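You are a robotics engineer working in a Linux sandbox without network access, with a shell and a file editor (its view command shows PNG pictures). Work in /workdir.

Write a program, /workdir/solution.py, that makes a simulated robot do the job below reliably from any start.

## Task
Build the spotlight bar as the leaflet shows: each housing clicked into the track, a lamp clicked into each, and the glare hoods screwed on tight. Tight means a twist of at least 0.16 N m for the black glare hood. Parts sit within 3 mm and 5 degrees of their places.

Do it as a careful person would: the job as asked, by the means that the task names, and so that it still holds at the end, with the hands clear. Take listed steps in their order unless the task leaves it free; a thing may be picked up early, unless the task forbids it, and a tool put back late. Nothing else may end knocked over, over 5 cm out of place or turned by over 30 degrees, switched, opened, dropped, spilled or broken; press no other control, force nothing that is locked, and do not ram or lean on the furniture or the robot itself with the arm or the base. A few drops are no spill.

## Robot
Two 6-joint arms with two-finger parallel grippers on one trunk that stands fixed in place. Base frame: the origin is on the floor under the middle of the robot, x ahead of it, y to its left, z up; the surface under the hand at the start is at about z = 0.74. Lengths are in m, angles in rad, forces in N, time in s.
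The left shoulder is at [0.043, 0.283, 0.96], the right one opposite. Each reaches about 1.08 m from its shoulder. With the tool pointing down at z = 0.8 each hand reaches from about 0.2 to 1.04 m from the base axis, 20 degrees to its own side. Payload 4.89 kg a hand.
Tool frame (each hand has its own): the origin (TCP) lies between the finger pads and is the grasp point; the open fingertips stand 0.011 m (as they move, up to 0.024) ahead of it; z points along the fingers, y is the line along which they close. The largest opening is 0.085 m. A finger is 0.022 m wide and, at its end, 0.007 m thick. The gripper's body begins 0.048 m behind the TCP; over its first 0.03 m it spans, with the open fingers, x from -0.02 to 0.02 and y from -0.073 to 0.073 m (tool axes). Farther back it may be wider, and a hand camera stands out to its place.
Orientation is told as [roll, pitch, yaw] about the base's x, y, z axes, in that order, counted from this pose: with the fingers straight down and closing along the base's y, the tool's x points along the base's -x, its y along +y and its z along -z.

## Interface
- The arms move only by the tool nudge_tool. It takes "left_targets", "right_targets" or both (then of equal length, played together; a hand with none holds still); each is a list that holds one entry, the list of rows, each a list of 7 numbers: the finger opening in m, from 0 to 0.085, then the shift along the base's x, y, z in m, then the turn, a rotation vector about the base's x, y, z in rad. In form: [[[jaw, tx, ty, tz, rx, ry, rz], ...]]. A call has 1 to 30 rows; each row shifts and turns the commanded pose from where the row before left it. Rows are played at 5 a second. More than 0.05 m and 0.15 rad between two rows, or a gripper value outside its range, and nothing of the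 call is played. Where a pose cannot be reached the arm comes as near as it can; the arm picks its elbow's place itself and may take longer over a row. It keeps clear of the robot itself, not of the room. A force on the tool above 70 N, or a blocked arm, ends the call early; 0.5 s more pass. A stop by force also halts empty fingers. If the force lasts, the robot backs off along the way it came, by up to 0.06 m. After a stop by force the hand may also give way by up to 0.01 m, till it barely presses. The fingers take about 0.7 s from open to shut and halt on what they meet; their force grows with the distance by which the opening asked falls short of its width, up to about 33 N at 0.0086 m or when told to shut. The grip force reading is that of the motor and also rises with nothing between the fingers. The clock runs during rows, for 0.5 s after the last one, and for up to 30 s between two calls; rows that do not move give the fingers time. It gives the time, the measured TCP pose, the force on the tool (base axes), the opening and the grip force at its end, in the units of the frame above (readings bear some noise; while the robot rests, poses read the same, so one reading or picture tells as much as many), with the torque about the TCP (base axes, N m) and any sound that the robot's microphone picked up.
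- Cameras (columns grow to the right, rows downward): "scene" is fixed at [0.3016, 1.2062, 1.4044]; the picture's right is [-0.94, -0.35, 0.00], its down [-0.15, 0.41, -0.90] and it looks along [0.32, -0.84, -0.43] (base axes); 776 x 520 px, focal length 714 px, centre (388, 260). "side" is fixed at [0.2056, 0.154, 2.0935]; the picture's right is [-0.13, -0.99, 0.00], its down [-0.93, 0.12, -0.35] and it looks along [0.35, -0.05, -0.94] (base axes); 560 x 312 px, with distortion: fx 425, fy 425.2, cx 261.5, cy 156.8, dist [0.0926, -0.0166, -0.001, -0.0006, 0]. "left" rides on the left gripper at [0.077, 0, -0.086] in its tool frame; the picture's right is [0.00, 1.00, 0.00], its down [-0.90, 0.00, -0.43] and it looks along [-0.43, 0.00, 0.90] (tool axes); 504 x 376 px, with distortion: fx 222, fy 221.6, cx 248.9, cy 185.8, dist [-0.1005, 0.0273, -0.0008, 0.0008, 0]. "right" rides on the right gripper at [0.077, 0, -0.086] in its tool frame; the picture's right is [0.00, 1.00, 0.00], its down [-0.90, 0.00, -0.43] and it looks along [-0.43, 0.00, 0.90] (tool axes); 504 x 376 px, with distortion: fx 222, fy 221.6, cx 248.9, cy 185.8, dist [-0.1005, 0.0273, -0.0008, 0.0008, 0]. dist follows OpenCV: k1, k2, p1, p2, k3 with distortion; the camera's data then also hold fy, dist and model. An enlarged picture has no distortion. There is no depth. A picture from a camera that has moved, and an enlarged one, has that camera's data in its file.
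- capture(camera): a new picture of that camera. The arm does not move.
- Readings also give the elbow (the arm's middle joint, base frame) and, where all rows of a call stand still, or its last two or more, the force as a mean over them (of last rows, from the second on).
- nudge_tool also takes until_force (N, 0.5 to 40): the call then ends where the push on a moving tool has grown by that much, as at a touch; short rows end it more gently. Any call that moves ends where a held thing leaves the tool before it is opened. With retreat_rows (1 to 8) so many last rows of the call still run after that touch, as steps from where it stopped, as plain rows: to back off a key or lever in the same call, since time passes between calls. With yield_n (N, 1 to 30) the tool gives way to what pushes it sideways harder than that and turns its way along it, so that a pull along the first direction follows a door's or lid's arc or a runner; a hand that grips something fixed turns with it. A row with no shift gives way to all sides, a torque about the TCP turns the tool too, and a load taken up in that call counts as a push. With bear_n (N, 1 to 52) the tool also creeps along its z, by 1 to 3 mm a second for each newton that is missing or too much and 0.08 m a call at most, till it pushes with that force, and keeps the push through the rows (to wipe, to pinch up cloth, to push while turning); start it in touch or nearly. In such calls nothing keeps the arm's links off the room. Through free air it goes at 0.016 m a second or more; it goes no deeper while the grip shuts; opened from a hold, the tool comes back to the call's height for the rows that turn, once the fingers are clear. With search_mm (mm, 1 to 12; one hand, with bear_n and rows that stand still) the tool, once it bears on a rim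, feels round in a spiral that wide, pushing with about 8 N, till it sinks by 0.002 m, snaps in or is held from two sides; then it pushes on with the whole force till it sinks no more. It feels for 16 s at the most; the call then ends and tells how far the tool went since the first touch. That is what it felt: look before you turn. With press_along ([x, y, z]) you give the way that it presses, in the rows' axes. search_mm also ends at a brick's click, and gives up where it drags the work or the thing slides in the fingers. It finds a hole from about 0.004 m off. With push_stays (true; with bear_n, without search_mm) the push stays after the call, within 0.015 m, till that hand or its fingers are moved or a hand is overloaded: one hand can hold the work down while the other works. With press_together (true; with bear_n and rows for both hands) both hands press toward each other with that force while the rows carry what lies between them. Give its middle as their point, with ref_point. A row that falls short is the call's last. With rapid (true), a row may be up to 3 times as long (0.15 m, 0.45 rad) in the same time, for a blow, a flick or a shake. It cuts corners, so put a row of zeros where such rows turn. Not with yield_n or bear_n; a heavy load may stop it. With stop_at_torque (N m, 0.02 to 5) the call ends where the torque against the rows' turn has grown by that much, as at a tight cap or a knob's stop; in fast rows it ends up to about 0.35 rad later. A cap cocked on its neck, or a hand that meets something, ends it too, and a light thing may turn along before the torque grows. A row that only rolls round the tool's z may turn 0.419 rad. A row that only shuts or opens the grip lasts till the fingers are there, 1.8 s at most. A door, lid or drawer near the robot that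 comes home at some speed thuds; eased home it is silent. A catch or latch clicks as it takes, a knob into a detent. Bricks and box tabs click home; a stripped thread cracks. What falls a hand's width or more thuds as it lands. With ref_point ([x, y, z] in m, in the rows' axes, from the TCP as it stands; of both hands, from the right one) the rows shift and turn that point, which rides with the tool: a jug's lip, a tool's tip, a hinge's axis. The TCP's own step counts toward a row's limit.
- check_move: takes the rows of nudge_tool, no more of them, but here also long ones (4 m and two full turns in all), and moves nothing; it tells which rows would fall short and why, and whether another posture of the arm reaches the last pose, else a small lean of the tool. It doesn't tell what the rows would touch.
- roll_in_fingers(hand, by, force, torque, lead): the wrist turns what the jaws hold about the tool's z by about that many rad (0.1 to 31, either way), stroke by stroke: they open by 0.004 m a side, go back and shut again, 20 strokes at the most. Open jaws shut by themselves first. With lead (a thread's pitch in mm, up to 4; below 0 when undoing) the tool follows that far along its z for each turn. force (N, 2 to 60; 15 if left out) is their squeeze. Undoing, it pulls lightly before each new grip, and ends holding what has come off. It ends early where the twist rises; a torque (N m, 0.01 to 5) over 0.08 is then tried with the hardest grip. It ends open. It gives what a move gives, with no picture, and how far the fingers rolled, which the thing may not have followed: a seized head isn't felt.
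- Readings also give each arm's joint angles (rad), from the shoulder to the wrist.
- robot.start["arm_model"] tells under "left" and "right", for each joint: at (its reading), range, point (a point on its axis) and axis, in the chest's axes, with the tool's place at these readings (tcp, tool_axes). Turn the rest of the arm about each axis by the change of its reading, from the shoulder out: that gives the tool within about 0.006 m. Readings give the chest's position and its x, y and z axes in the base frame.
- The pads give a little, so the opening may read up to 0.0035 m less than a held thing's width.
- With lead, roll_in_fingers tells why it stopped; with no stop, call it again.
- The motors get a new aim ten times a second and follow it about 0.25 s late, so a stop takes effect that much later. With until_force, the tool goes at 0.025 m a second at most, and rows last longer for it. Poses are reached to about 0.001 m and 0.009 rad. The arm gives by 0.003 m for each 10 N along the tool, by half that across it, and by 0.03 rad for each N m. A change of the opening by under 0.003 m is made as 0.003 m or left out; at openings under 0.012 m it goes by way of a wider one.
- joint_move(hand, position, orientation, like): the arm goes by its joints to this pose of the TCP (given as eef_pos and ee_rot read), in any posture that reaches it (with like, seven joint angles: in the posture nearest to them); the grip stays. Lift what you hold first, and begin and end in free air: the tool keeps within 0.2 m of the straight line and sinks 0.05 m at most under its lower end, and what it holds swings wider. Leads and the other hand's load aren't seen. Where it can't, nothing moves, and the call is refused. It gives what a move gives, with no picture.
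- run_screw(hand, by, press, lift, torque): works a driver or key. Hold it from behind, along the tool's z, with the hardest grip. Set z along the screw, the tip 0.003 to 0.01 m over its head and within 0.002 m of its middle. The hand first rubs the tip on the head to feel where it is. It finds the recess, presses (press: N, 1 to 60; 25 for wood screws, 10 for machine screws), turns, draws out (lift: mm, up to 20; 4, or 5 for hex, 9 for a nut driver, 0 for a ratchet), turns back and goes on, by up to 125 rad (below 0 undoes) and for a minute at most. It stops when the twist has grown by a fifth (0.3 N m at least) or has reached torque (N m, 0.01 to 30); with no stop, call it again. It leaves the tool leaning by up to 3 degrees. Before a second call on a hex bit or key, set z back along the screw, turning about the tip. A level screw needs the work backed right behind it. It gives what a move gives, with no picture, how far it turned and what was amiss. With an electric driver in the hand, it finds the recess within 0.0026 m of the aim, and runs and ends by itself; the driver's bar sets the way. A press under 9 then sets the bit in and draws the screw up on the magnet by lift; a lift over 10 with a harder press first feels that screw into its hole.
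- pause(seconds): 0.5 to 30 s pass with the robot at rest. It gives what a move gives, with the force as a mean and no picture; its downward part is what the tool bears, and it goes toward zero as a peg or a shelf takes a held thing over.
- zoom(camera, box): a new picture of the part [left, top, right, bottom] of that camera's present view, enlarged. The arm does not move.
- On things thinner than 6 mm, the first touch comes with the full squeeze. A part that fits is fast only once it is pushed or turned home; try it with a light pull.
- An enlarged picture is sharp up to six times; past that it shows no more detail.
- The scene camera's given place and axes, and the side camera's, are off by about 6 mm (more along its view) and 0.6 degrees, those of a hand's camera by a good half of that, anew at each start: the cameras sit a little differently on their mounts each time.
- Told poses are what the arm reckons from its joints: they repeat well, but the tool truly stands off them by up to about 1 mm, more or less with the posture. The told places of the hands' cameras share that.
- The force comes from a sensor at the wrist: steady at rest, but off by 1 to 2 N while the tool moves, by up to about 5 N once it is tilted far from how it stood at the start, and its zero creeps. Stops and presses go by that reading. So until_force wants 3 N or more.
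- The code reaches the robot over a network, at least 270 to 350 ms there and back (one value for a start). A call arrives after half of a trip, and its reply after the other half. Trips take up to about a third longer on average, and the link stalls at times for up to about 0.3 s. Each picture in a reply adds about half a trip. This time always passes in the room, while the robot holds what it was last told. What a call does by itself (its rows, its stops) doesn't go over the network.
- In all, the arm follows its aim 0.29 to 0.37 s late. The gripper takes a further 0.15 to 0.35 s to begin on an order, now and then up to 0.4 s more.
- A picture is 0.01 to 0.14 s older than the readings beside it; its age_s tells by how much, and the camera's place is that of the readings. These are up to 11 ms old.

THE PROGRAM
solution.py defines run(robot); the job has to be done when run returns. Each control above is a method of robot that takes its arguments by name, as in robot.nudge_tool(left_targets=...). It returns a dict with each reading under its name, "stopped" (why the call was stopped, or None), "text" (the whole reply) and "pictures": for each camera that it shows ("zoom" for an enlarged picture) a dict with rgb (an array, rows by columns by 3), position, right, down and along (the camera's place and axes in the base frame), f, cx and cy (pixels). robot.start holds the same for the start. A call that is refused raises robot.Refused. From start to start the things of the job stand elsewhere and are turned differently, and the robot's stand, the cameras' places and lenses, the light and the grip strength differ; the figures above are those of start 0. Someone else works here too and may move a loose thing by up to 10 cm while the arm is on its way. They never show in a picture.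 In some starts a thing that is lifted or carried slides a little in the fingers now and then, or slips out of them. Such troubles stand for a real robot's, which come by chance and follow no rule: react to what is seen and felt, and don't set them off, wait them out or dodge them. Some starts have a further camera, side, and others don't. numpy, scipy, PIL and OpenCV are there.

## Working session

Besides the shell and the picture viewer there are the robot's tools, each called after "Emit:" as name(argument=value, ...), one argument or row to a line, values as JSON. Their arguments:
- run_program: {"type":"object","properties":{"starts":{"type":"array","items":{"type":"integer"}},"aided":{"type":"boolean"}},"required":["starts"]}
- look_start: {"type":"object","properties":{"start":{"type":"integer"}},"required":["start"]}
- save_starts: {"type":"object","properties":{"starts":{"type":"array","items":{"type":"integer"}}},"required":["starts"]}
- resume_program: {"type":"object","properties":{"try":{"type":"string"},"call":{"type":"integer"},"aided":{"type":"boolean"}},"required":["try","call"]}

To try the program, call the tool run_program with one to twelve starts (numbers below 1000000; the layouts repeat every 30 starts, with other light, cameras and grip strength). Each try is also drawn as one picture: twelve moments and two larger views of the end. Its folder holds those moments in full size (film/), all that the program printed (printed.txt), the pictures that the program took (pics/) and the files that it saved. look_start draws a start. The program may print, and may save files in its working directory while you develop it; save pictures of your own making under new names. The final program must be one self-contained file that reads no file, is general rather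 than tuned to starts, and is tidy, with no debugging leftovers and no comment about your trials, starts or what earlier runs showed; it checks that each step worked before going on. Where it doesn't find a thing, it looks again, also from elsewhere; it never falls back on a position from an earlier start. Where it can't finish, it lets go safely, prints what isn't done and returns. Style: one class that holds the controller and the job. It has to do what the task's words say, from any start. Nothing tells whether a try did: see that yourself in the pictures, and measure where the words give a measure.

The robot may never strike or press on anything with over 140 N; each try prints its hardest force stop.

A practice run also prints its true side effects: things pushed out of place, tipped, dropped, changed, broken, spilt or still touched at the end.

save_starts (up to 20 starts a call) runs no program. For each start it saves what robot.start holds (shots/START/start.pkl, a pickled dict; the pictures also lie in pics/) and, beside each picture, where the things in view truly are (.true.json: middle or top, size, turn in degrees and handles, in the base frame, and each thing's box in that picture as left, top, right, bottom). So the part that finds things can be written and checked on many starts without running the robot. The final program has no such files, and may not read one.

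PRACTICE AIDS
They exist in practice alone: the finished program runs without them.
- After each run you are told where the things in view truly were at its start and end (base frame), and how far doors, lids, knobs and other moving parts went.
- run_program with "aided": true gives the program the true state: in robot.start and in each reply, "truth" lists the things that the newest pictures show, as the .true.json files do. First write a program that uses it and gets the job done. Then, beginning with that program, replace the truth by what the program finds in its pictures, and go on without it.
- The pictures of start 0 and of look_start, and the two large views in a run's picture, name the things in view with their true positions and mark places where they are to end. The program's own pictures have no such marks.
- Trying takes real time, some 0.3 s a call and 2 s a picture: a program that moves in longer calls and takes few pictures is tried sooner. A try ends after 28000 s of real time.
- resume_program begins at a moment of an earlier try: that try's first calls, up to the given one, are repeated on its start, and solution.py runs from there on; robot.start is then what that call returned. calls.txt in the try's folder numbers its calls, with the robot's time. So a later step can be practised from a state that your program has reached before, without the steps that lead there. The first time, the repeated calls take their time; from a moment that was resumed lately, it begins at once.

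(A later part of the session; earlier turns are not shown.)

```bash
cd /workdir && ls && wc -l src/*.py && cat mk.sh
```

```text
__pycache__
lib0.py
mk.sh
pics
runs
shots
solution.py
src
start0
tmp
  127 src/a_head.py
  196 src/b_parts.py
  273 src/c_motion.py
  160 src/d_vision.py
  181 src/e_find.py
  117 src/f_plan.py
  282 src/g_job.py
 1336 total
#!/bin/sh
# mk.sh [tail-file]: build solution.py from src (plus the development harness and a tail)
cd /workdir
if [ -n "$1" ]; then cat src/*.py tmp/devlib.py $1 > solution.py; else cat src/*.py > solution.py; fi
python3 -m py_compile solution.py
```

```bash
cd /workdir && cat src/a_head.py src/b_parts.py
```

```text
"""Builds the spotlight bar: three housings into the track, a lamp into each, three hoods on top."""
import functools
import itertools
from types import SimpleNamespace

import cv2
import numpy as np
from scipy import ndimage, optimize
from scipy.spatial.transform import Rotation

MM = 0.001
HANDS = ("left", "right")
X, Y, Z = np.eye(3)
DOWN = np.diag([-1.0, 1.0, -1.0])


def unit(v):
    v = np.asarray(v, float)
    return v / np.maximum(np.linalg.norm(v, axis=-1, keepdims=True), 1e-12)


def turn(vector):
    return cv2.Rodrigues(np.array(vector, float))[0]


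def turn_vector(rotation):
    return Rotation.from_matrix(rotation).as_rotvec()


def frame(place=(0, 0, 0), rotation=np.eye(3)):
    pose = np.eye(4)
    pose[:3, :3], pose[:3, 3] = rotation, place
    return pose


def inverse(pose):
    return frame(-pose[:3, :3].T @ pose[:3, 3], pose[:3, :3].T)


def carry(pose, points):
    return np.asarray(points) @ pose[:3, :3].T + pose[:3, 3]


def shifted(pose, by):
    return frame(pose[:3, 3] + by, pose[:3, :3])


def straightened(pose):
    """The pose without the rounding errors that its axes have gathered."""
    return frame(pose[:3, 3], Rotation.from_matrix(pose[:3, :3]).as_matrix())


def spun(pose, angle):
    return pose @ frame(rotation=turn(Z * angle))


def angle_between(a, b):
    return np.arccos(np.clip((np.sum(a[:3, :3] * b[:3, :3]) - 1) / 2, -1, 1))


def wrap(angle):
    return (angle + np.pi) % (2 * np.pi) - np.pi


def to_box(points, low, high):
    """Signed distance from points to a box whose corners are given in mm."""
    low, high = np.multiply(low, MM), np.multiply(high, MM)
    q = np.abs(points - (low + high) / 2) - (high - low) / 2
    return np.linalg.norm(np.maximum(q, 0), axis=-1) + np.minimum(q.max(-1), 0)


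def to_drum(points, radius, low, high):
    """Signed distance from points to a cylinder round z whose measures are given in mm."""
    out = np.hypot(points[..., 0], points[..., 1]) - radius * MM
    up = np.abs(points[..., 2] - (low + high) / 2 * MM) - (high - low) / 2 * MM
    return np.hypot(np.maximum(out, 0), np.maximum(up, 0)) + np.minimum(np.maximum(out, up), 0)


# An edge sample is a row of: point, tangent, the normals of its two faces, rounding radius, how
# it shows, tone (+1 where the part is the brighter side, -1 where it is the darker) and colour.
OUTLINE, FACE, BARREL = range(3)
RED, GREEN, BLUE = range(3)


def edge_rows(points, tangents, first, second, radius, *traits):
    count = len(points)
    columns = [np.broadcast_to(v, (count, 3)) for v in (points * MM, tangents, first, second)]
    return np.hstack(columns + [np.tile([radius * MM, *traits], (count, 1))])


def straight_edge(a, b, count, first, second, *traits, radius=0.0):
    a, b = np.array(a, float), np.array(b, float)
    points = a + np.outer((np.arange(count) + 1.0) / (count + 1), b - a)
    return edge_rows(points, unit(b - a), first, second, radius, *traits)


def round_edge(radius, z, count, first, second, *traits, middle=(0, 0)):
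    """A circle round z; the normals of its faces are given as (outward, upward)."""
    angle = np.arange(count) * 2 * np.pi / count
    out = np.outer(np.cos(angle), X) + np.outer(np.sin(angle), Y)
    normals = [unit(out * n[0] + Z * n[1]) for n in (first, second)]
    return edge_rows(out * radius + [*middle, z], np.cross(Z, out), *normals, 0.0, *traits)


def barrel_edges(radius, low, high, count, *traits):
    return [straight_edge((0, 0, low), (0, 0, high), count, side * X, X, BARREL, *traits, radius=radius)
            for side in (-1, 1)]


def flat_edges(middle, half, counts, *traits):
    """The border of a level rectangle."""
    edges = []
    for (out, along, count), side in itertools.product(((Y, X, counts[0]), (X, Y, counts[1])), (-1, 1)):
        centre = middle + side * out * [*half, 0]
        reach = along * [*half, 0]
        edges.append(straight_edge(centre - reach, centre + reach, count, Z, side * out, FACE, *traits))
    return edges


def box_edges(middle, half, counts, rounding, *traits):
    edges, half = [], np.array(half, float)
    for i, s, t in itertools.product(range(3), (-1, 1), (-1, 1)):
        along, first, second = np.roll(np.eye(3), -i, axis=0) * [[1], [s], [t]]
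        centre = middle + (first + second) * (half - rounding)
        edges.append(straight_edge(centre - along * half, centre + along * half, counts[i], first, second,
                                   OUTLINE, *traits, radius=rounding))
    return edges


# The parts, in mm. Each has its origin in the middle of its underside and its z upward as built.
SEAT_PITCH = 125
HOLE_PITCH = 68
SLOT_FLOOR = 8
RAIL_TOP = 26


def track_edges():
    edges = box_edges(np.array([0, 0, 2.0]), (200, 40, 2), (50, 10, 0), 0.3, 1, BLUE)
    for x in (-SEAT_PITCH, 0, SEAT_PITCH):
        edges += flat_edges(np.array([x, 0, RAIL_TOP]), (35.5, 10.35), (16, 6), -1, GREEN)
        for y in (-5.5, 5.5):
            edges += flat_edges(np.array([x, y, SLOT_FLOOR + 0.2]), (35.5, 1.65), (8, 0), 1, RED)
    for middle in itertools.product((-186, 186), (-28, 28)):
        edges.append(round_edge(2.2, 4, 8, (0, 1), (1, 0), FACE, -1, GREEN, middle=middle))
    return edges


def track_distance(points):
    pitch = SEAT_PITCH * MM
    in_seat = points - X * pitch * np.clip(np.round(points[..., :1] / pitch), -1, 1)
    rail = np.maximum(to_box(points, (-190, -14.5, 0), (190, 14.5, RAIL_TOP)),
                      -to_box(in_seat, (-35.5, -10.4, SLOT_FLOOR), (35.5, 10.4, 99)))
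    return np.minimum(rail, to_box(points, (-200, -40, 0), (200, 40, 4)))


def foot_edges():
    return box_edges(np.array([0, 0, 15.0]), (34.95, 10, 15), (20, 8, 10), 1.3, -1, GREEN)


def housing_edges():
    return (foot_edges() + barrel_edges(22.55, 48, 90, 16, 1, BLUE)
            + [round_edge(22.55, 47.5, 40, (1, 0), (1, -1), OUTLINE, 1, BLUE),
               round_edge(18.7, 43.9, 40, (1, -1), (0, -1), OUTLINE, 1, BLUE),
               round_edge(18.55, 104, 40, (1, 1), (0, 1), OUTLINE, 1, BLUE),
               round_edge(16.25, 104, 48, (0, 1), (1, 0), FACE, -1, GREEN)])


def housing_distance(points):
    return np.minimum.reduce([to_box(points, (-35, -10, 0), (35, 10, 30)), to_drum(points, 6, 30, 44),
                              to_drum(points, 22.5, 47.5, 92), to_drum(points, 19, 44, 103.5)])


def lamp_edges():
    return [round_edge(17.45, 45.5, 48, (0, 1), (1, 0), FACE, 1, BLUE),
            round_edge(14.4, 46.5, 32, (0, 1), (1, 0), FACE, -1, BLUE),
            round_edge(4.85, 36, 16, (0, 1), (1, 0), FACE, -1, BLUE)]


def lamp_distance(points):
    body = np.minimum.reduce([to_drum(points, 17.3, 32, 46), to_drum(points, 12, 20, 32), to_drum(points, 8, 0, 20)])
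    return np.maximum(body, -to_drum(points, 14.4, 35, 60))


def hood_edges():
    return (barrel_edges(24, 26, 44, 8, -1, GREEN) + barrel_edges(24.5, 6, 20, 6, -1, GREEN)
            + [round_edge(24, 44, 56, (1, 0), (0, 1), OUTLINE, -1, GREEN),
               round_edge(24, 0, 56, (1, 0), (0, -1), OUTLINE, -1, GREEN)])


def hood_distance(points):
    return np.maximum(to_drum(points, 24, 0, 44.5), -to_drum(points, 20.5, -9, 60))


LEAN = frame((0, 0, 5 * MM), turn(Y * np.pi / 6))


def leaflet_edges():
    foot, top = carry(LEAN, [(0, 0, 0), (0, 0, 0.3)]) / MM
    face, _, up = LEAN[:3, :3].T * [[-1], [1], [1]]
    half = 210 * Y
    return ([straight_edge(foot - half, foot + half, 30, face, -up, FACE, 1, BLUE),
             straight_edge(top - half, top + half, 30, face, up, FACE, 1, GREEN)]
            + [straight_edge(foot + s * half, top + s * half, 30, face, s * Y, FACE, 1, BLUE) for s in (-1, 1)])


def leaflet_distance(points):
    return to_box(carry(inverse(LEAN), points), (0, -210, 0), (130, 210, 300))


def block_distance(points):
    return to_box(points, (-100, -30, 0), (100, 30, 34))


def block_edges():
    return flat_edges(np.array([0, 0, 34.0]), (100, 30), (30, 10), -1, RED)


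def track_tone(points):
    return np.select([points[..., 2] > 0.02, np.abs(points[..., 1]) < 0.011], [1, -1], 0.3)


def housing_tone(points):
    in_mouth = (points[..., 2] > 0.1) & (np.hypot(points[..., 0], points[..., 1]) < 0.016)
    return np.select([in_mouth, points[..., 2] < 0.032, points[..., 2] < 0.044], [-1, -1, 0], 1)


def lamp_tone(points):
    return np.where((points[..., 2] > 0.03) & (np.hypot(points[..., 0], points[..., 1]) < 0.014), 0.4, 1)


def leaflet_tone(points):
    return np.where(points[..., 0] < 0.025, 1, np.nan)


def part(edges, distance, tone, middle, span, rests, **measures):
    """A ball of radius `span` round `middle` holds the part. Each of its `rests` is a way to stand or lie:
    its tilt in degrees, the height of its middle and the height at which its outline shows."""
    poses = [frame(Z * height * MM, turn(X * np.radians(tilt))) @ frame(-np.multiply(middle, MM))
             for tilt, height, _ in rests]
    return SimpleNamespace(edges=np.vstack(edges), distance=distance, middle=np.multiply(middle, MM), span=span * MM,
                           tone=tone if callable(tone) else lambda points: tone,
                           rests=[(pose, rest[2] * MM) for pose, rest in zip(poses, rests)],
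                           **{name: value * MM for name, value in measures.items()})


# The fingers take a part by its `radius`, `bite` behind their tips at the height `grip` and keep above `floor`.
# `home` is its height over the table once it is built in. It meets its seat `entry` above that and slides in
# freely to less than `catch` above it.
PARTS = {
    "track": part(track_edges(), track_distance, track_tone, (0, 0, 13), 206, [(0, 13, 22)]),
    "leaflet": part(leaflet_edges(), leaflet_distance, leaflet_tone, (90, 0, 130), 300, [(0, 130, 22)]),
    "housing": part(housing_edges(), housing_distance, housing_tone, (0, 0, 52), 64,
                    [(90, 22.5, 22), (0, 52, 104), (180, 52, 104)],
                    length=104, radius=22.5, grip=66, bite=14.5, floor=0, home=SLOT_FLOOR, entry=18, catch=4),
    "lamp": part(lamp_edges(), lamp_distance, lamp_tone, (0, 0, 23), 30,
                 [(0, 42, 65), (74, 14, 22), (180, 23.5, 22), (0, 23, 46)],
                 length=46.5, radius=17.4, grip=42.5, bite=8, floor=34.5, home=81, entry=31, catch=4),
    "hood": part(hood_edges(), hood_distance, -1.0, (0, 0, 22.5), 34, [(0, 22.5, 22), (90, 24.5, 22)],
                 length=45, radius=24.4, grip=30, bite=13, floor=12, home=100.5, entry=27, catch=6.5),
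    "block": part(block_edges(), block_distance, -1.0, (0, 0, 17), 106, [(0, 17, 22)]),
}
STEPS = ("housing", "lamp", "hood")

# Between the fingers only a housing's foot shows clearly.
HELD_SHAPES = {**PARTS, "housing": SimpleNamespace(**{**vars(PARTS["housing"]), "edges": np.vstack(foot_edges())})}

# The hood's thread: its length as an angle, its lead per rad, and the twist (N m) to which it is tightened.
THREAD = 18.5
LEAD = 1.5 * MM / (2 * np.pi)
TIGHT = 0.235


class Thing:
    """A thing on the table or in a hand."""

    def __init__(self, kind, pose):
        self.kind, self.shape, self.pose, self.in_hand = kind, PARTS[kind], pose, None


def centre(thing):
    return carry(thing.pose, thing.shape.middle)


def distance(thing, points):
    return thing.shape.distance(carry(inverse(thing.pose), points))


# The map of the table on which things are sought.
CELL = 0.003
FOUND = 0.7
SURVEY = (((0.5, 0.4), (0.5, 0.13), (0.78, 0.13), (0.78, 0.4)),
          ((0.42, 0.5), (0.42, 0.25), (0.5, 0.0), (0.66, 0.05), (0.66, 0.27), (0.8, 0.27), (0.66, 0.52)))
MAP = np.stack(np.meshgrid(np.arange(0.27, 1.14, CELL), np.arange(-0.63, 0.69, CELL), indexing="ij"), -1)

# The gripper, in the tool's frame.
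WIDE = 0.085
CAMERA_PLACE = np.array([0.077, 0.0, -0.086])
CAMERA_AXIS = unit([-0.43, 0.0, 0.903])


def fingertip(opening):
    """How far the fingertips stand ahead of the TCP at this opening."""
    return np.sqrt(0.057 ** 2 - (opening / 2 - 0.006) ** 2) - 0.0327


def gripper_distance(points, opening):
    points = np.stack([points[..., 0], np.abs(points[..., 1]), points[..., 2]], -1)
    half, tip = opening / 2 / MM, fingertip(opening) / MM
    return np.minimum.reduce([to_box(points, (-12, half - 1, tip - 42), (12, half + 15, tip + 1)),
                              to_box(points, (-21, half - 4, tip - 56), (21, half + 35, tip - 35)),
                              to_box(points, (-22, half - 18, -100), (22, 80, tip - 50)),
                              to_box(points, (-24, -45, -200), (24, 45, -45))])


def gripper_balls(opening):
    """Balls (x, y, z, radius) that cover the gripper and its camera."""
    half, tip = opening / 2 / MM, fingertip(opening) / MM
    finger = [(x, half + y, tip + z, r) for x in (-1, 0, 1) for x, y, z, r in (
        (7.5 * x, 3.5, -3.5, 3.5), (5 * x, 7, -11, 6.5), (5 * x, 7, -20, 6.5), (5 * x, 7, -30, 6.5),
        (11 * x, 7, -46, 10), (8 * x, 23, -47, 10))]
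    finger += [(0, (half + 80) / 2, tip - 68, 15), (0, 58, -86, 15), (0, 22, -68, 24)]
    body = [(0, 0, -70, 24), (0, 0, -115, 41), (-42, 0, -100, 24), (55, 0, -115, 12), (84, 0, -98, 22)]
    return np.array(finger + [(x, -y, z, r) for x, y, z, r in finger] + body) * MM
```

```bash
cd /workdir && cat src/c_motion.py src/d_vision.py
```

```text
TABLE = 0.74
PARKED = {"left": frame((0.40, 0.56, 1.08), DOWN), "right": frame((0.40, -0.56, 1.08), DOWN)}
TURNING = [0, 1, 3, 4, 5, 6]
HOVER = 0.07

# Costs and leans of the tool against a part's axis: for a part that stands, for one that is to be turned
# upright, and for one that is only to be set down elsewhere.
LEANS = ([(0, 0.0), (2, 0.35), (4, 0.6)], [(0, 0.785), (1, 0.62), (2, 0.95)])
RELAY_LEANS = [(0, np.pi / 2), (0.5, -np.pi / 2), (0.5, 1.15), (1, -2.0), (1, 0.785), (1, -2.36), (1.5, 2.36), (0, 0.0)]


class Trouble(Exception):
    """A step didn't go as planned."""


class SpotlightBar:
    """The controller and the job."""

    def __init__(self, robot):
        self.robot = robot
        self.now = dict(robot.start)
        self.arms = {hand: self.read_arm(robot.start["arm_model"][hand]) for hand in HANDS}
        self.held = dict.fromkeys(HANDS)
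        self.jaw = dict.fromkeys(HANDS, WIDE)
        self.lenses = {hand: self.view(hand, robot.start["pictures"][hand]) for hand in HANDS}
        self.mount = {hand: self.read_mount(hand) for hand in HANDS}
        self.table = TABLE
        self.track = Thing("track", frame())
        self.bar_known = False
        self.things = [self.track]
        self.seats = [[], [], []]
        self.tight = set()
        self.sounds = ""

    # ------------------------------------------------------------------ the things

    def known(self, kind):
        return [thing for thing in self.things if thing.kind == kind]

    def built(self):
        """The track and what is built into it."""
        return [self.track, *itertools.chain(*self.seats)]

    def loose(self, kind):
        return [thing for thing in self.known(kind) if thing not in self.built()]

    def missing(self, kind):
        in_hands = [load for load in self.held.values() if load and load.kind == kind]
        return (3 if kind in STEPS else 1) - len(self.known(kind) + in_hands)

    def group(self, thing):
        """What moves along with a thing."""
        return self.built() if thing is self.track else [thing]

    def put(self, thing, pose):
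        """Notes a thing's new pose."""
        change = pose @ inverse(thing.pose)
        for member in self.group(thing):
            member.pose = straightened(change @ member.pose)

    def home(self, kind, seat):
        """The pose that a part is to have in a seat."""
        return self.track.pose @ frame(((seat - 1) * SEAT_PITCH * MM, 0, PARTS[kind].home))

    # ------------------------------------------------------------------ the arms

    def read_arm(self, model):
        chest = frame(self.now["chest position"], np.transpose(self.now["chest axes"]))
        at, limits, points, axes = (np.array(model[key])[TURNING] for key in ("at", "range", "point", "axis"))
        tool = frame(model["tcp"], Rotation.from_matrix(np.transpose(model["tool_axes"])).as_matrix())
        return SimpleNamespace(at=at, limits=limits, points=carry(chest, points),
                               axes=unit(axes) @ chest[:3, :3].T, tool=chest @ tool)

    def read_mount(self, hand):
        """The camera's pose in the tool's frame, as told."""
        picture = self.now["pictures"][hand]
        axes = Rotation.from_matrix(np.transpose([picture["right"], picture["down"], picture["along"]]))
        return inverse(self.tool(hand)) @ frame(picture["position"], axes.as_matrix())

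    def tool(self, hand):
        rotation = Rotation.from_euler("xyz", self.now[hand + "_ee_rot"]).as_matrix() @ DOWN
        return frame(self.now[hand + "_eef_pos"], rotation)

    def joints(self, hand):
        return np.array(self.now[hand + "_joint angles"])[TURNING]

    def force(self, hand):
        return np.array(self.now[hand + "_contact_force"])

    def width(self, hand):
        return self.now[hand + "_width"]

    def chain(self, hand, joints):
        """The joints' places and axes and the tool's pose at these angles."""
        arm, rotation, shift = self.arms[hand], np.eye(3), np.zeros(3)
        points, axes = np.empty((6, 3)), np.empty((6, 3))
        for i, angle in enumerate(joints - arm.at):
            points[i], axes[i] = rotation @ arm.points[i] + shift, rotation @ arm.axes[i]
            rotation = rotation @ turn(arm.axes[i] * angle)
            shift = points[i] - rotation @ arm.points[i]
        return points, axes, frame(shift, rotation) @ arm.tool

    def solve(self, hand, goal, near=None, spare=0.1):
        """Joint angles for a pose of the tool (going on from `near`), or None if it is out of reach."""
        arm = self.arms[hand]
        joints = np.array(arm.at if near is None else near)
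        for _ in range(30):
            points, axes, tool = self.chain(hand, joints)
            lean = np.cross(tool[:3, 2], goal[:3, 2])
            across = turn(lean) @ tool[:3, 0]
            roll = np.arctan2(np.cross(across, goal[:3, 0]) @ goal[:3, 2], across @ goal[:3, 0])
            error = np.concatenate([goal[:3, 3] - tool[:3, 3], 0.3 * lean])
            if np.abs(error).max() < 3e-4 and abs(roll) < 3e-3:
                break
            jacobian = np.hstack([np.cross(axes, tool[:3, 3] - points), 0.3 * axes]).T
            step = np.linalg.solve(jacobian.T @ jacobian + 2e-4 * np.eye(6), jacobian.T @ error)
            joints += step * min(1, 0.5 / max(np.abs(step).max(), 1e-9))
            joints[5] += roll * np.sign(axes[5] @ tool[:3, 2])
            if joints[2] < 0.05:
                return None
        else:
            return None
        if near is None:
            joints[5] = wrap(joints[5])
        inside = (joints > arm.limits[:, 0] + spare).all() and (joints < arm.limits[:, 1] - spare).all()
        return joints if inside and joints[2] > 3.5 * spare and abs(np.cos(joints[4])) < 0.93 else None

    def arm_balls(self, hand, joints):
        points, axes, tool = self.chain(hand, joints)
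        place, ahead = tool[:3, 3], tool[:3, 2]
        wrist = place - 0.242 * ahead
        links = ((points[2], points[3], 6, 0.05), (points[3], points[4], 3, 0.055),
                 (points[4] + 0.2 * (points[4] - wrist), wrist, 3, 0.055),
                 (wrist - 0.02 * ahead, place - 0.15 * ahead, 4, 0.047))
        return np.vstack([np.c_[np.linspace(a, b, count), np.full(count, radius)] for a, b, count, radius in links])

    def balls(self, hand, pose, joints, opening):
        gripper = gripper_balls(opening)
        return np.vstack([np.c_[carry(pose, gripper[:, :3]), gripper[:, 3]], self.arm_balls(hand, joints)])

    def gap(self, balls, ignore=()):
        """The least distance from these balls to the things on the table."""
        least = 0.1
        for thing in self.things:
            near = balls[np.linalg.norm(balls[:, :3] - centre(thing), axis=1) < balls[:, 3] + thing.shape.span + least]
            if len(near) and thing not in ignore:
                least = min(least, (distance(thing, near[:, :3]) - near[:, 3]).min())
        return least

    def clearance(self, hand, pose, joints, opening, ignore=()):
        """How far the arm keeps from the things; the fingers alone may come close to the table."""
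        balls = self.balls(hand, pose, joints, opening)
        above = balls[:, 2] - balls[:, 3] - self.table
        return min(self.gap(balls, ignore), (above + np.where(balls[:, 3] < 0.008, 0.02, -0.005)).min())

    def gap_between_arms(self, hand, pose, joints):
        other = self.other(hand)
        mine = self.balls(hand, pose, joints, WIDE)
        its = self.balls(other, self.tool(other), self.joints(other), WIDE)
        return (np.linalg.norm(mine[:, None, :3] - its[:, :3], axis=2) - mine[:, 3:] - its[:, 3]).min()

    @staticmethod
    def other(hand):
        return HANDS[1 - HANDS.index(hand)]

    # ------------------------------------------------------------------ moving

    def note(self, reply):
        self.now.update({key: value for key, value in reply.items() if key != "pictures"})
        self.sounds += "".join(line for line in reply["text"].splitlines() if line.startswith("heard"))
        return reply

    def play(self, hand, steps, **options):
        """Plays steps (shift and turn vector) in one call; tells whether it ran without a stop."""
        rows = [[float(self.jaw[hand]), *map(float, step)] for step in steps]
        return not self.note(self.robot.nudge_tool(**{hand + "_targets": [rows]}, **options))["stopped"]

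    def rest(self, hand, rows=3, **options):
        return self.play(hand, np.zeros((rows, 6)), **options)

    def set_jaw(self, hand, opening):
        self.jaw[hand] = opening
        self.rest(hand, 1)

    def is_at(self, hand, goal, within=0.005):
        off = inverse(goal) @ self.tool(hand)
        return np.linalg.norm(off[:3, 3]) < within and np.linalg.norm(turn_vector(off[:3, :3])) < 8 * within

    def follow(self, hand, poses, **options):
        """Moves the tool through poses a row apart; tells whether it got to the last one."""
        poses = list(poses) + [poses[-1]] * 2
        for first in range(0, len(poses), 30):
            stretch = [self.tool(hand)] + poses[first:first + 30]
            steps = [[*(b[:3, 3] - a[:3, 3]), *turn_vector(b[:3, :3] @ a[:3, :3].T)]
                     for a, b in zip(stretch, stretch[1:])]
            if not self.play(hand, steps, **options) or not self.is_at(hand, stretch[-1], 0.008):
                return False
        return True

    @staticmethod
    def line(start, goal, stride=0.035, roll=0.0):
        """Poses from start to goal; the roll about the tool's z is the one nearest to `roll`."""
        lean = np.cross(start[:3, 2], goal[:3, 2])
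        lean = unit(lean) * np.arctan2(np.linalg.norm(lean), start[:3, 2] @ goal[:3, 2])
        rest = (turn(lean) @ start[:3, :3]).T @ goal[:3, :3]
        roll += wrap(np.arctan2(rest[1, 0], rest[0, 0]) - roll)
        way = goal[:3, 3] - start[:3, 3]
        count = int(max(np.linalg.norm(way) / stride, np.hypot(np.linalg.norm(lean), roll) / 0.125)) + 1
        return [frame(start[:3, 3] + way * t, turn(lean * t) @ start[:3, :3] @ turn(Z * roll * t))
                for t in np.arange(1, count + 1) / count]

    def slide(self, hand, goal, stride=0.02, **options):
        return self.follow(hand, self.line(self.tool(hand), goal, stride), **options)

    def rise(self, hand, by, stride=0.02):
        return self.slide(hand, shifted(self.tool(hand), Z * by), stride)

    def load_balls(self, hand, pose):
        """Balls that cover what the hand holds."""
        load = self.held[hand]
        shape = load.shape
        radius = 0.038 if load.kind == "housing" else shape.radius + 0.004
        places = carry(pose @ load.in_hand, np.outer([0.2, 0.5, 0.8], Z * shape.length))
        return np.c_[places, np.full(3, radius)]

    def room(self, hand, pose, joints):
        """How much room the arm and its load have at a pose on their way."""
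        room = min(self.clearance(hand, pose, joints, self.width(hand)), self.gap_between_arms(hand, pose, joints) - 0.03)
        return min(room, self.gap(self.load_balls(hand, pose))) if self.held[hand] else room

    def route(self, hand, stops):
        """The poses of a way through these stops if it is clear and within reach, else None."""
        pose, joints, poses = self.tool(hand), self.joints(hand), []
        ends = [self.solve(hand, stop, spare=0.04) for stop in stops]
        if any(end is None for end in ends):
            return None
        needed = min(0.025, self.room(hand, pose, joints), self.room(hand, stops[-1], ends[-1])) - 0.002
        for stop, end in zip(stops, ends):
            points, axes, tool = self.chain(hand, joints)
            roll = (end[5] - joints[5]) * axes[5] @ tool[:3, 2] - (end[0] - joints[0]) * axes[0, 2]
            for pose in self.line(pose, stop, roll=roll):
                joints = self.solve(hand, pose, joints, spare=0.02)
                if joints is None or self.room(hand, pose, joints) < needed:
                    return None
                poses.append(pose)
        return poses

    def travel(self, hand, goal):
        """Goes to a pose by a way that keeps clear of everything known; tells whether it got there."""
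        if self.is_at(hand, goal, 0.002):
            return True
        start = self.tool(hand)
        ways = [[]] if np.linalg.norm(goal[:3, 3] - start[:3, 3]) < 0.05 else []
        for height in self.table + np.array([0.22, 0.16, 0.3]):
            up = [shifted(pose, Z * (height - pose[2, 3])) if pose[2, 3] < height - 0.01 else None
                  for pose in (start, goal)]
            inward = [frame((0.55, 0.7 * pose[1, 3] + 0.3 * PARKED[hand][1, 3], height + 0.03), pose[:3, :3])
                      for pose in (start, goal)]
            upright = frame(inward[0][:3, 3], DOWN)
            for between in ([], inward[:1], inward[1:], inward, [upright]):
                ways.append([stop for stop in (up[0], *between, up[1]) if stop is not None])
        for way in ways:
            poses = self.route(hand, way + [goal])
            if poses:
                return self.follow(hand, poses)
        return False

    def make_way(self, hand):
        """Takes the other hand out of this one's way."""
        other = self.other(hand)
        return self.travel(other, PARKED[other])

    # ------------------------------------------------------------------ pictures

    def view(self, hand, picture):
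        return SimpleNamespace(
            hand=hand, image=picture["rgb"], focal=np.array([picture["f"], picture.get("fy", picture["f"])]),
            centre=np.array([picture["cx"], picture["cy"]]) - 0.5, lens=picture.get("dist"),
            tool=self.tool(hand), opening=self.width(hand),
            load=[Thing(load.kind, self.tool(hand) @ load.in_hand) for load in [self.held[hand]] if load])

    def camera(self, view):
        return view.tool @ self.mount[view.hand]

    @staticmethod
    def pixels(view, points):
        """Where points given in the camera's frame show in its picture."""
        flat = points[..., :2] / np.maximum(points[..., 2:], 1e-3)
        if view.lens is not None:
            k1, k2, p1, p2, k3 = view.lens
            x, y = np.moveaxis(np.clip(flat, -3, 3), -1, 0)
            r = x * x + y * y
            gain = 1 + r * (k1 + r * (k2 + r * k3))
            flat = np.stack([x * gain + 2 * p1 * x * y + p2 * (r + 2 * x * x),
                             y * gain + p1 * (r + 2 * y * y) + 2 * p2 * x * y], -1)
        return flat * view.focal + view.centre

    def in_picture(self, view, points, border=4):
        shown = self.pixels(view, points)
        inside = (shown > border).all(-1) & (shown < np.array(view.image.shape[1::-1]) - 1 - border).all(-1)
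        return inside & (np.linalg.norm(points[..., :2], axis=-1) < 1.7 * points[..., 2])

    def look(self, hand, places=None, margin=0.03):
        """A picture from the hand's camera: the whole view, or the part round these places enlarged."""
        if places is None:
            return self.view(hand, self.note(self.robot.capture(camera=hand))["pictures"][hand])
        whole = self.lenses[hand]
        size = np.array(whole.image.shape[1::-1], float)
        seen = carry(inverse(self.tool(hand) @ self.mount[hand]), np.reshape(places, (-1, 3)))
        shown, spare = self.pixels(whole, seen), margin * whole.focal / np.maximum(seen[:, 2:], 0.05)
        low, high = (shown - spare).min(0), (shown + spare).max(0)
        half = size / 2 * np.clip(((high - low) / size).max(), 1 / 6, 0.85)
        middle = np.clip((low + high) / 2, half, size - half)
        box = [int(round(v)) for v in (*(middle - half), *(middle + half))]
        return self.view(hand, self.note(self.robot.zoom(camera=hand, box=box))["pictures"]["zoom"])

    # ------------------------------------------------------------------ fitting a part's edges to pictures

    @staticmethod
    def outline(edges, eye):
        """Where a part's edges lie as seen from `eye`, the way out across them, and which of them show."""
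        points, tangents, first, second = (edges[:, i:i + 3] for i in (0, 3, 6, 9))
        radius, mode = edges[:, 12:13], edges[:, 13]
        sight = eye - points
        facing = [(normal * unit(sight)).sum(1) for normal in (first, second)]
        sight = sight - tangents * (sight * tangents).sum(1, keepdims=True)
        out = np.cross(tangents, unit(sight))
        modes = [mode == OUTLINE, mode == FACE]
        out *= np.sign(np.select(modes, [(out * (first + second)).sum(1), (out * second).sum(1)], first[:, 0]))[:, None]
        shows = np.select(modes, [facing[0] * facing[1] < 0, facing[0] > 0.15], True)
        near = np.minimum(radius / np.maximum(np.linalg.norm(sight, axis=1, keepdims=True), 1e-6), 1)
        return points + radius * (out * np.sqrt(1 - near ** 2) + unit(sight) * near), out, shows

    def unhidden(self, view, points, things, own=None):
        """Which of these points, lying on the thing `own`, neither the gripper nor the things hide."""
        eye = self.camera(view)[:3, 3]
        sight, depths = unit(eye - points), np.arange(0.05, 0.15, 0.004)
        in_gripper = gripper_distance(carry(inverse(view.tool), eye - sight[:, None] * depths[:, None]), view.opening)
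        free = ~((in_gripper < 0) & (depths < np.linalg.norm(eye - points, axis=1, keepdims=True))).any(1)
        steps = np.concatenate([np.geomspace(0.002, 0.02, 9), np.arange(0.026, 0.22, 0.007)])
        for thing in set(things):
            near = free & (np.linalg.norm(np.cross(centre(thing) - points, sight), axis=1) < thing.shape.span)
            ray = points[near, None] + sight[near, None] * steps[:, None]
            free[near] = distance(thing, ray).min(1, initial=1) > (-0.0005 if thing is own else 0.001)
        return free

    @staticmethod
    def find_edges(view, places, normals, tones, colours, reach):
        """The offsets along the normals to the likeliest edges of the right tone, and their steepness."""
        offsets = np.arange(-np.ceil(reach) - 2, np.ceil(reach) + 2.1, 0.5)
        rows, image, profile = np.arange(len(places)), view.image.astype(np.float32), 0
        for along in (-1.2, 0, 1.2):
            start = places + along * normals[:, ::-1] * [1, -1]
            grid = (start[:, None] + offsets[:, None] * normals[:, None]).astype(np.float32)
            strip = cv2.remap(image, grid[..., 0], grid[..., 1], cv2.INTER_CUBIC, borderMode=cv2.BORDER_REPLICATE)
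            profile = profile + strip[rows, :, colours.astype(int)] / 3
        slope = -2 * tones[:, None] * ndimage.gaussian_filter1d(profile, 1.6, order=1, axis=1)
        inner = slope[:, 1:-1]
        peaks = np.where((inner >= slope[:, :-2]) & (inner > slope[:, 2:]), np.maximum(inner, 0), 0)
        best = (np.sqrt(peaks) * np.exp(-0.85 * (offsets[1:-1] / reach) ** 2)).argmax(1)
        a, b, c = (slope[rows, best + k] for k in range(3))
        return offsets[best + 1] + np.clip(0.25 * (a - c) / np.minimum(a - 2 * b + c, -1e-6), -0.5, 0.5), peaks[rows, best]

    def match(self, thing, view, reach, hiding):
        """Measures, for each edge sample that shows, how far the picture's edge lies from the model's."""
        edges, camera = thing.shape.edges, self.camera(view)
        points, out, shows = self.outline(edges, carry(inverse(thing.pose), camera[:3, 3]))
        points, to_camera = carry(thing.pose, points), inverse(camera)
        shows &= self.in_picture(view, carry(to_camera, points))
        shows[shows] = self.unhidden(view, points[shows], [*hiding, *view.load * (thing.in_hand is None)], thing)
        if shows.sum() < 6:
            return None
        points, edges, out = points[shows], edges[shows], out[shows]
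        places = self.pixels(view, carry(to_camera, points))
        flow = np.stack([self.pixels(view, carry(to_camera, points + 1e-5 * axis)) - places for axis in np.eye(3)], 2) / 1e-5
        tangents, outward = (np.einsum("nij,nj->ni", flow, v @ thing.pose[:3, :3].T) for v in (edges[:, 3:6], out))
        normals = unit(tangents[:, ::-1] * [1, -1])
        normals *= np.sign((normals * outward).sum(1, keepdims=True))
        gradient = np.einsum("ni,nij->nj", normals, flow)
        scale = np.median(np.linalg.norm(gradient, axis=1))
        reach = max(2.0, reach * scale)
        offsets, steepness = self.find_edges(view, places, normals, edges[:, 14], edges[:, 15], reach)
        return SimpleNamespace(points=points, places=places, gradient=gradient, offsets=offsets,
                               steepness=steepness, noise=max(np.hypot(0.3, 0.00012 * scale), reach / 6),
                               good=(steepness > 2.5) & (np.abs(offsets) < np.hypot(0.8, 0.0004 * scale)))

    def fit(self, group, views, slack, reaches=(6, 4, 2.5, 1.5, 1, 0.7), hiding=(), calibrate=False):
        """Moves things as one so that their edges meet those in the views; returns the share that do.

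        `slack` is how far they may be off sideways and in height (m), in tilt and in yaw (rad), or else a
        6 x 6 matrix whose columns are their likely shifts and turns. `reaches` (mm) are the distances over
        which edges are sought, round by round. With `calibrate` the camera's mount is fitted too."""
        if np.ndim(slack) == 1:
            slack = np.diag(np.array(slack)[[0, 0, 1, 2, 2, 3]])
        hand, starts = views[0].hand, [thing.pose for thing in group]
        mount, middle = self.mount[hand], centre(group[0])
        mount_slack = np.repeat([0.003, 0.005], 3) * calibrate
        view_slack = np.repeat([0.0003, 0.001], 3) * (len(views) > 1)
        total = np.zeros(12 + 6 * len(views))
        for reach in (*reaches, None):
            seen = [(i, match) for i, view in enumerate(views) for thing in group
                    if (match := self.match(thing, view, (reach or reaches[-1]) * MM, [*group, *hiding]))]
            if not seen:
                return 0.0
            if reach is None:
                good = np.concatenate([match.good for _, match in seen])
                return good.sum() / max(len(good), 30)
            blocks = []
            for i, match in seen:
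                camera = self.camera(views[i])
                gradient, local = match.gradient @ camera[:3, :3], carry(inverse(camera), match.points)
                by_camera = -np.hstack([gradient, np.cross(local, gradient)])
                block = np.zeros((len(local), len(total)))
                block[:, :6] = np.hstack([match.gradient, np.cross(match.points - middle, match.gradient)]) @ slack
                block[:, 6:12], block[:, 12 + 6 * i:18 + 6 * i] = by_camera * mount_slack, by_camera * view_slack
                blocks.append(np.c_[block / match.noise, match.offsets / match.noise,
                                    np.clip((match.steepness - 1.5) / 6, 0, 1)])
            table = np.vstack(blocks)
            jacobian, offsets, trust = table[:, :-2], table[:, -2], table[:, -1]
            total[12:] = 0
            step = np.zeros_like(total)
            for bound in (4, 3, 2, 1.5, 1.5, 1.5):
                weighted = jacobian.T * (0.3 * trust / (1 + ((offsets - jacobian @ step) / bound) ** 2))
                step = np.linalg.solve(weighted @ jacobian + np.eye(len(total)), weighted @ offsets - total)
            total += step
            shift, spin = np.split(slack @ total[:6], 2)
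            for thing, start in zip(group, starts):
                thing.pose = frame(middle + shift - turn(spin) @ middle, turn(spin)) @ start
            if calibrate:
                shift, spin = np.split(mount_slack * total[6:12], 2)
                self.mount[hand] = mount @ frame(shift, turn(spin))
```

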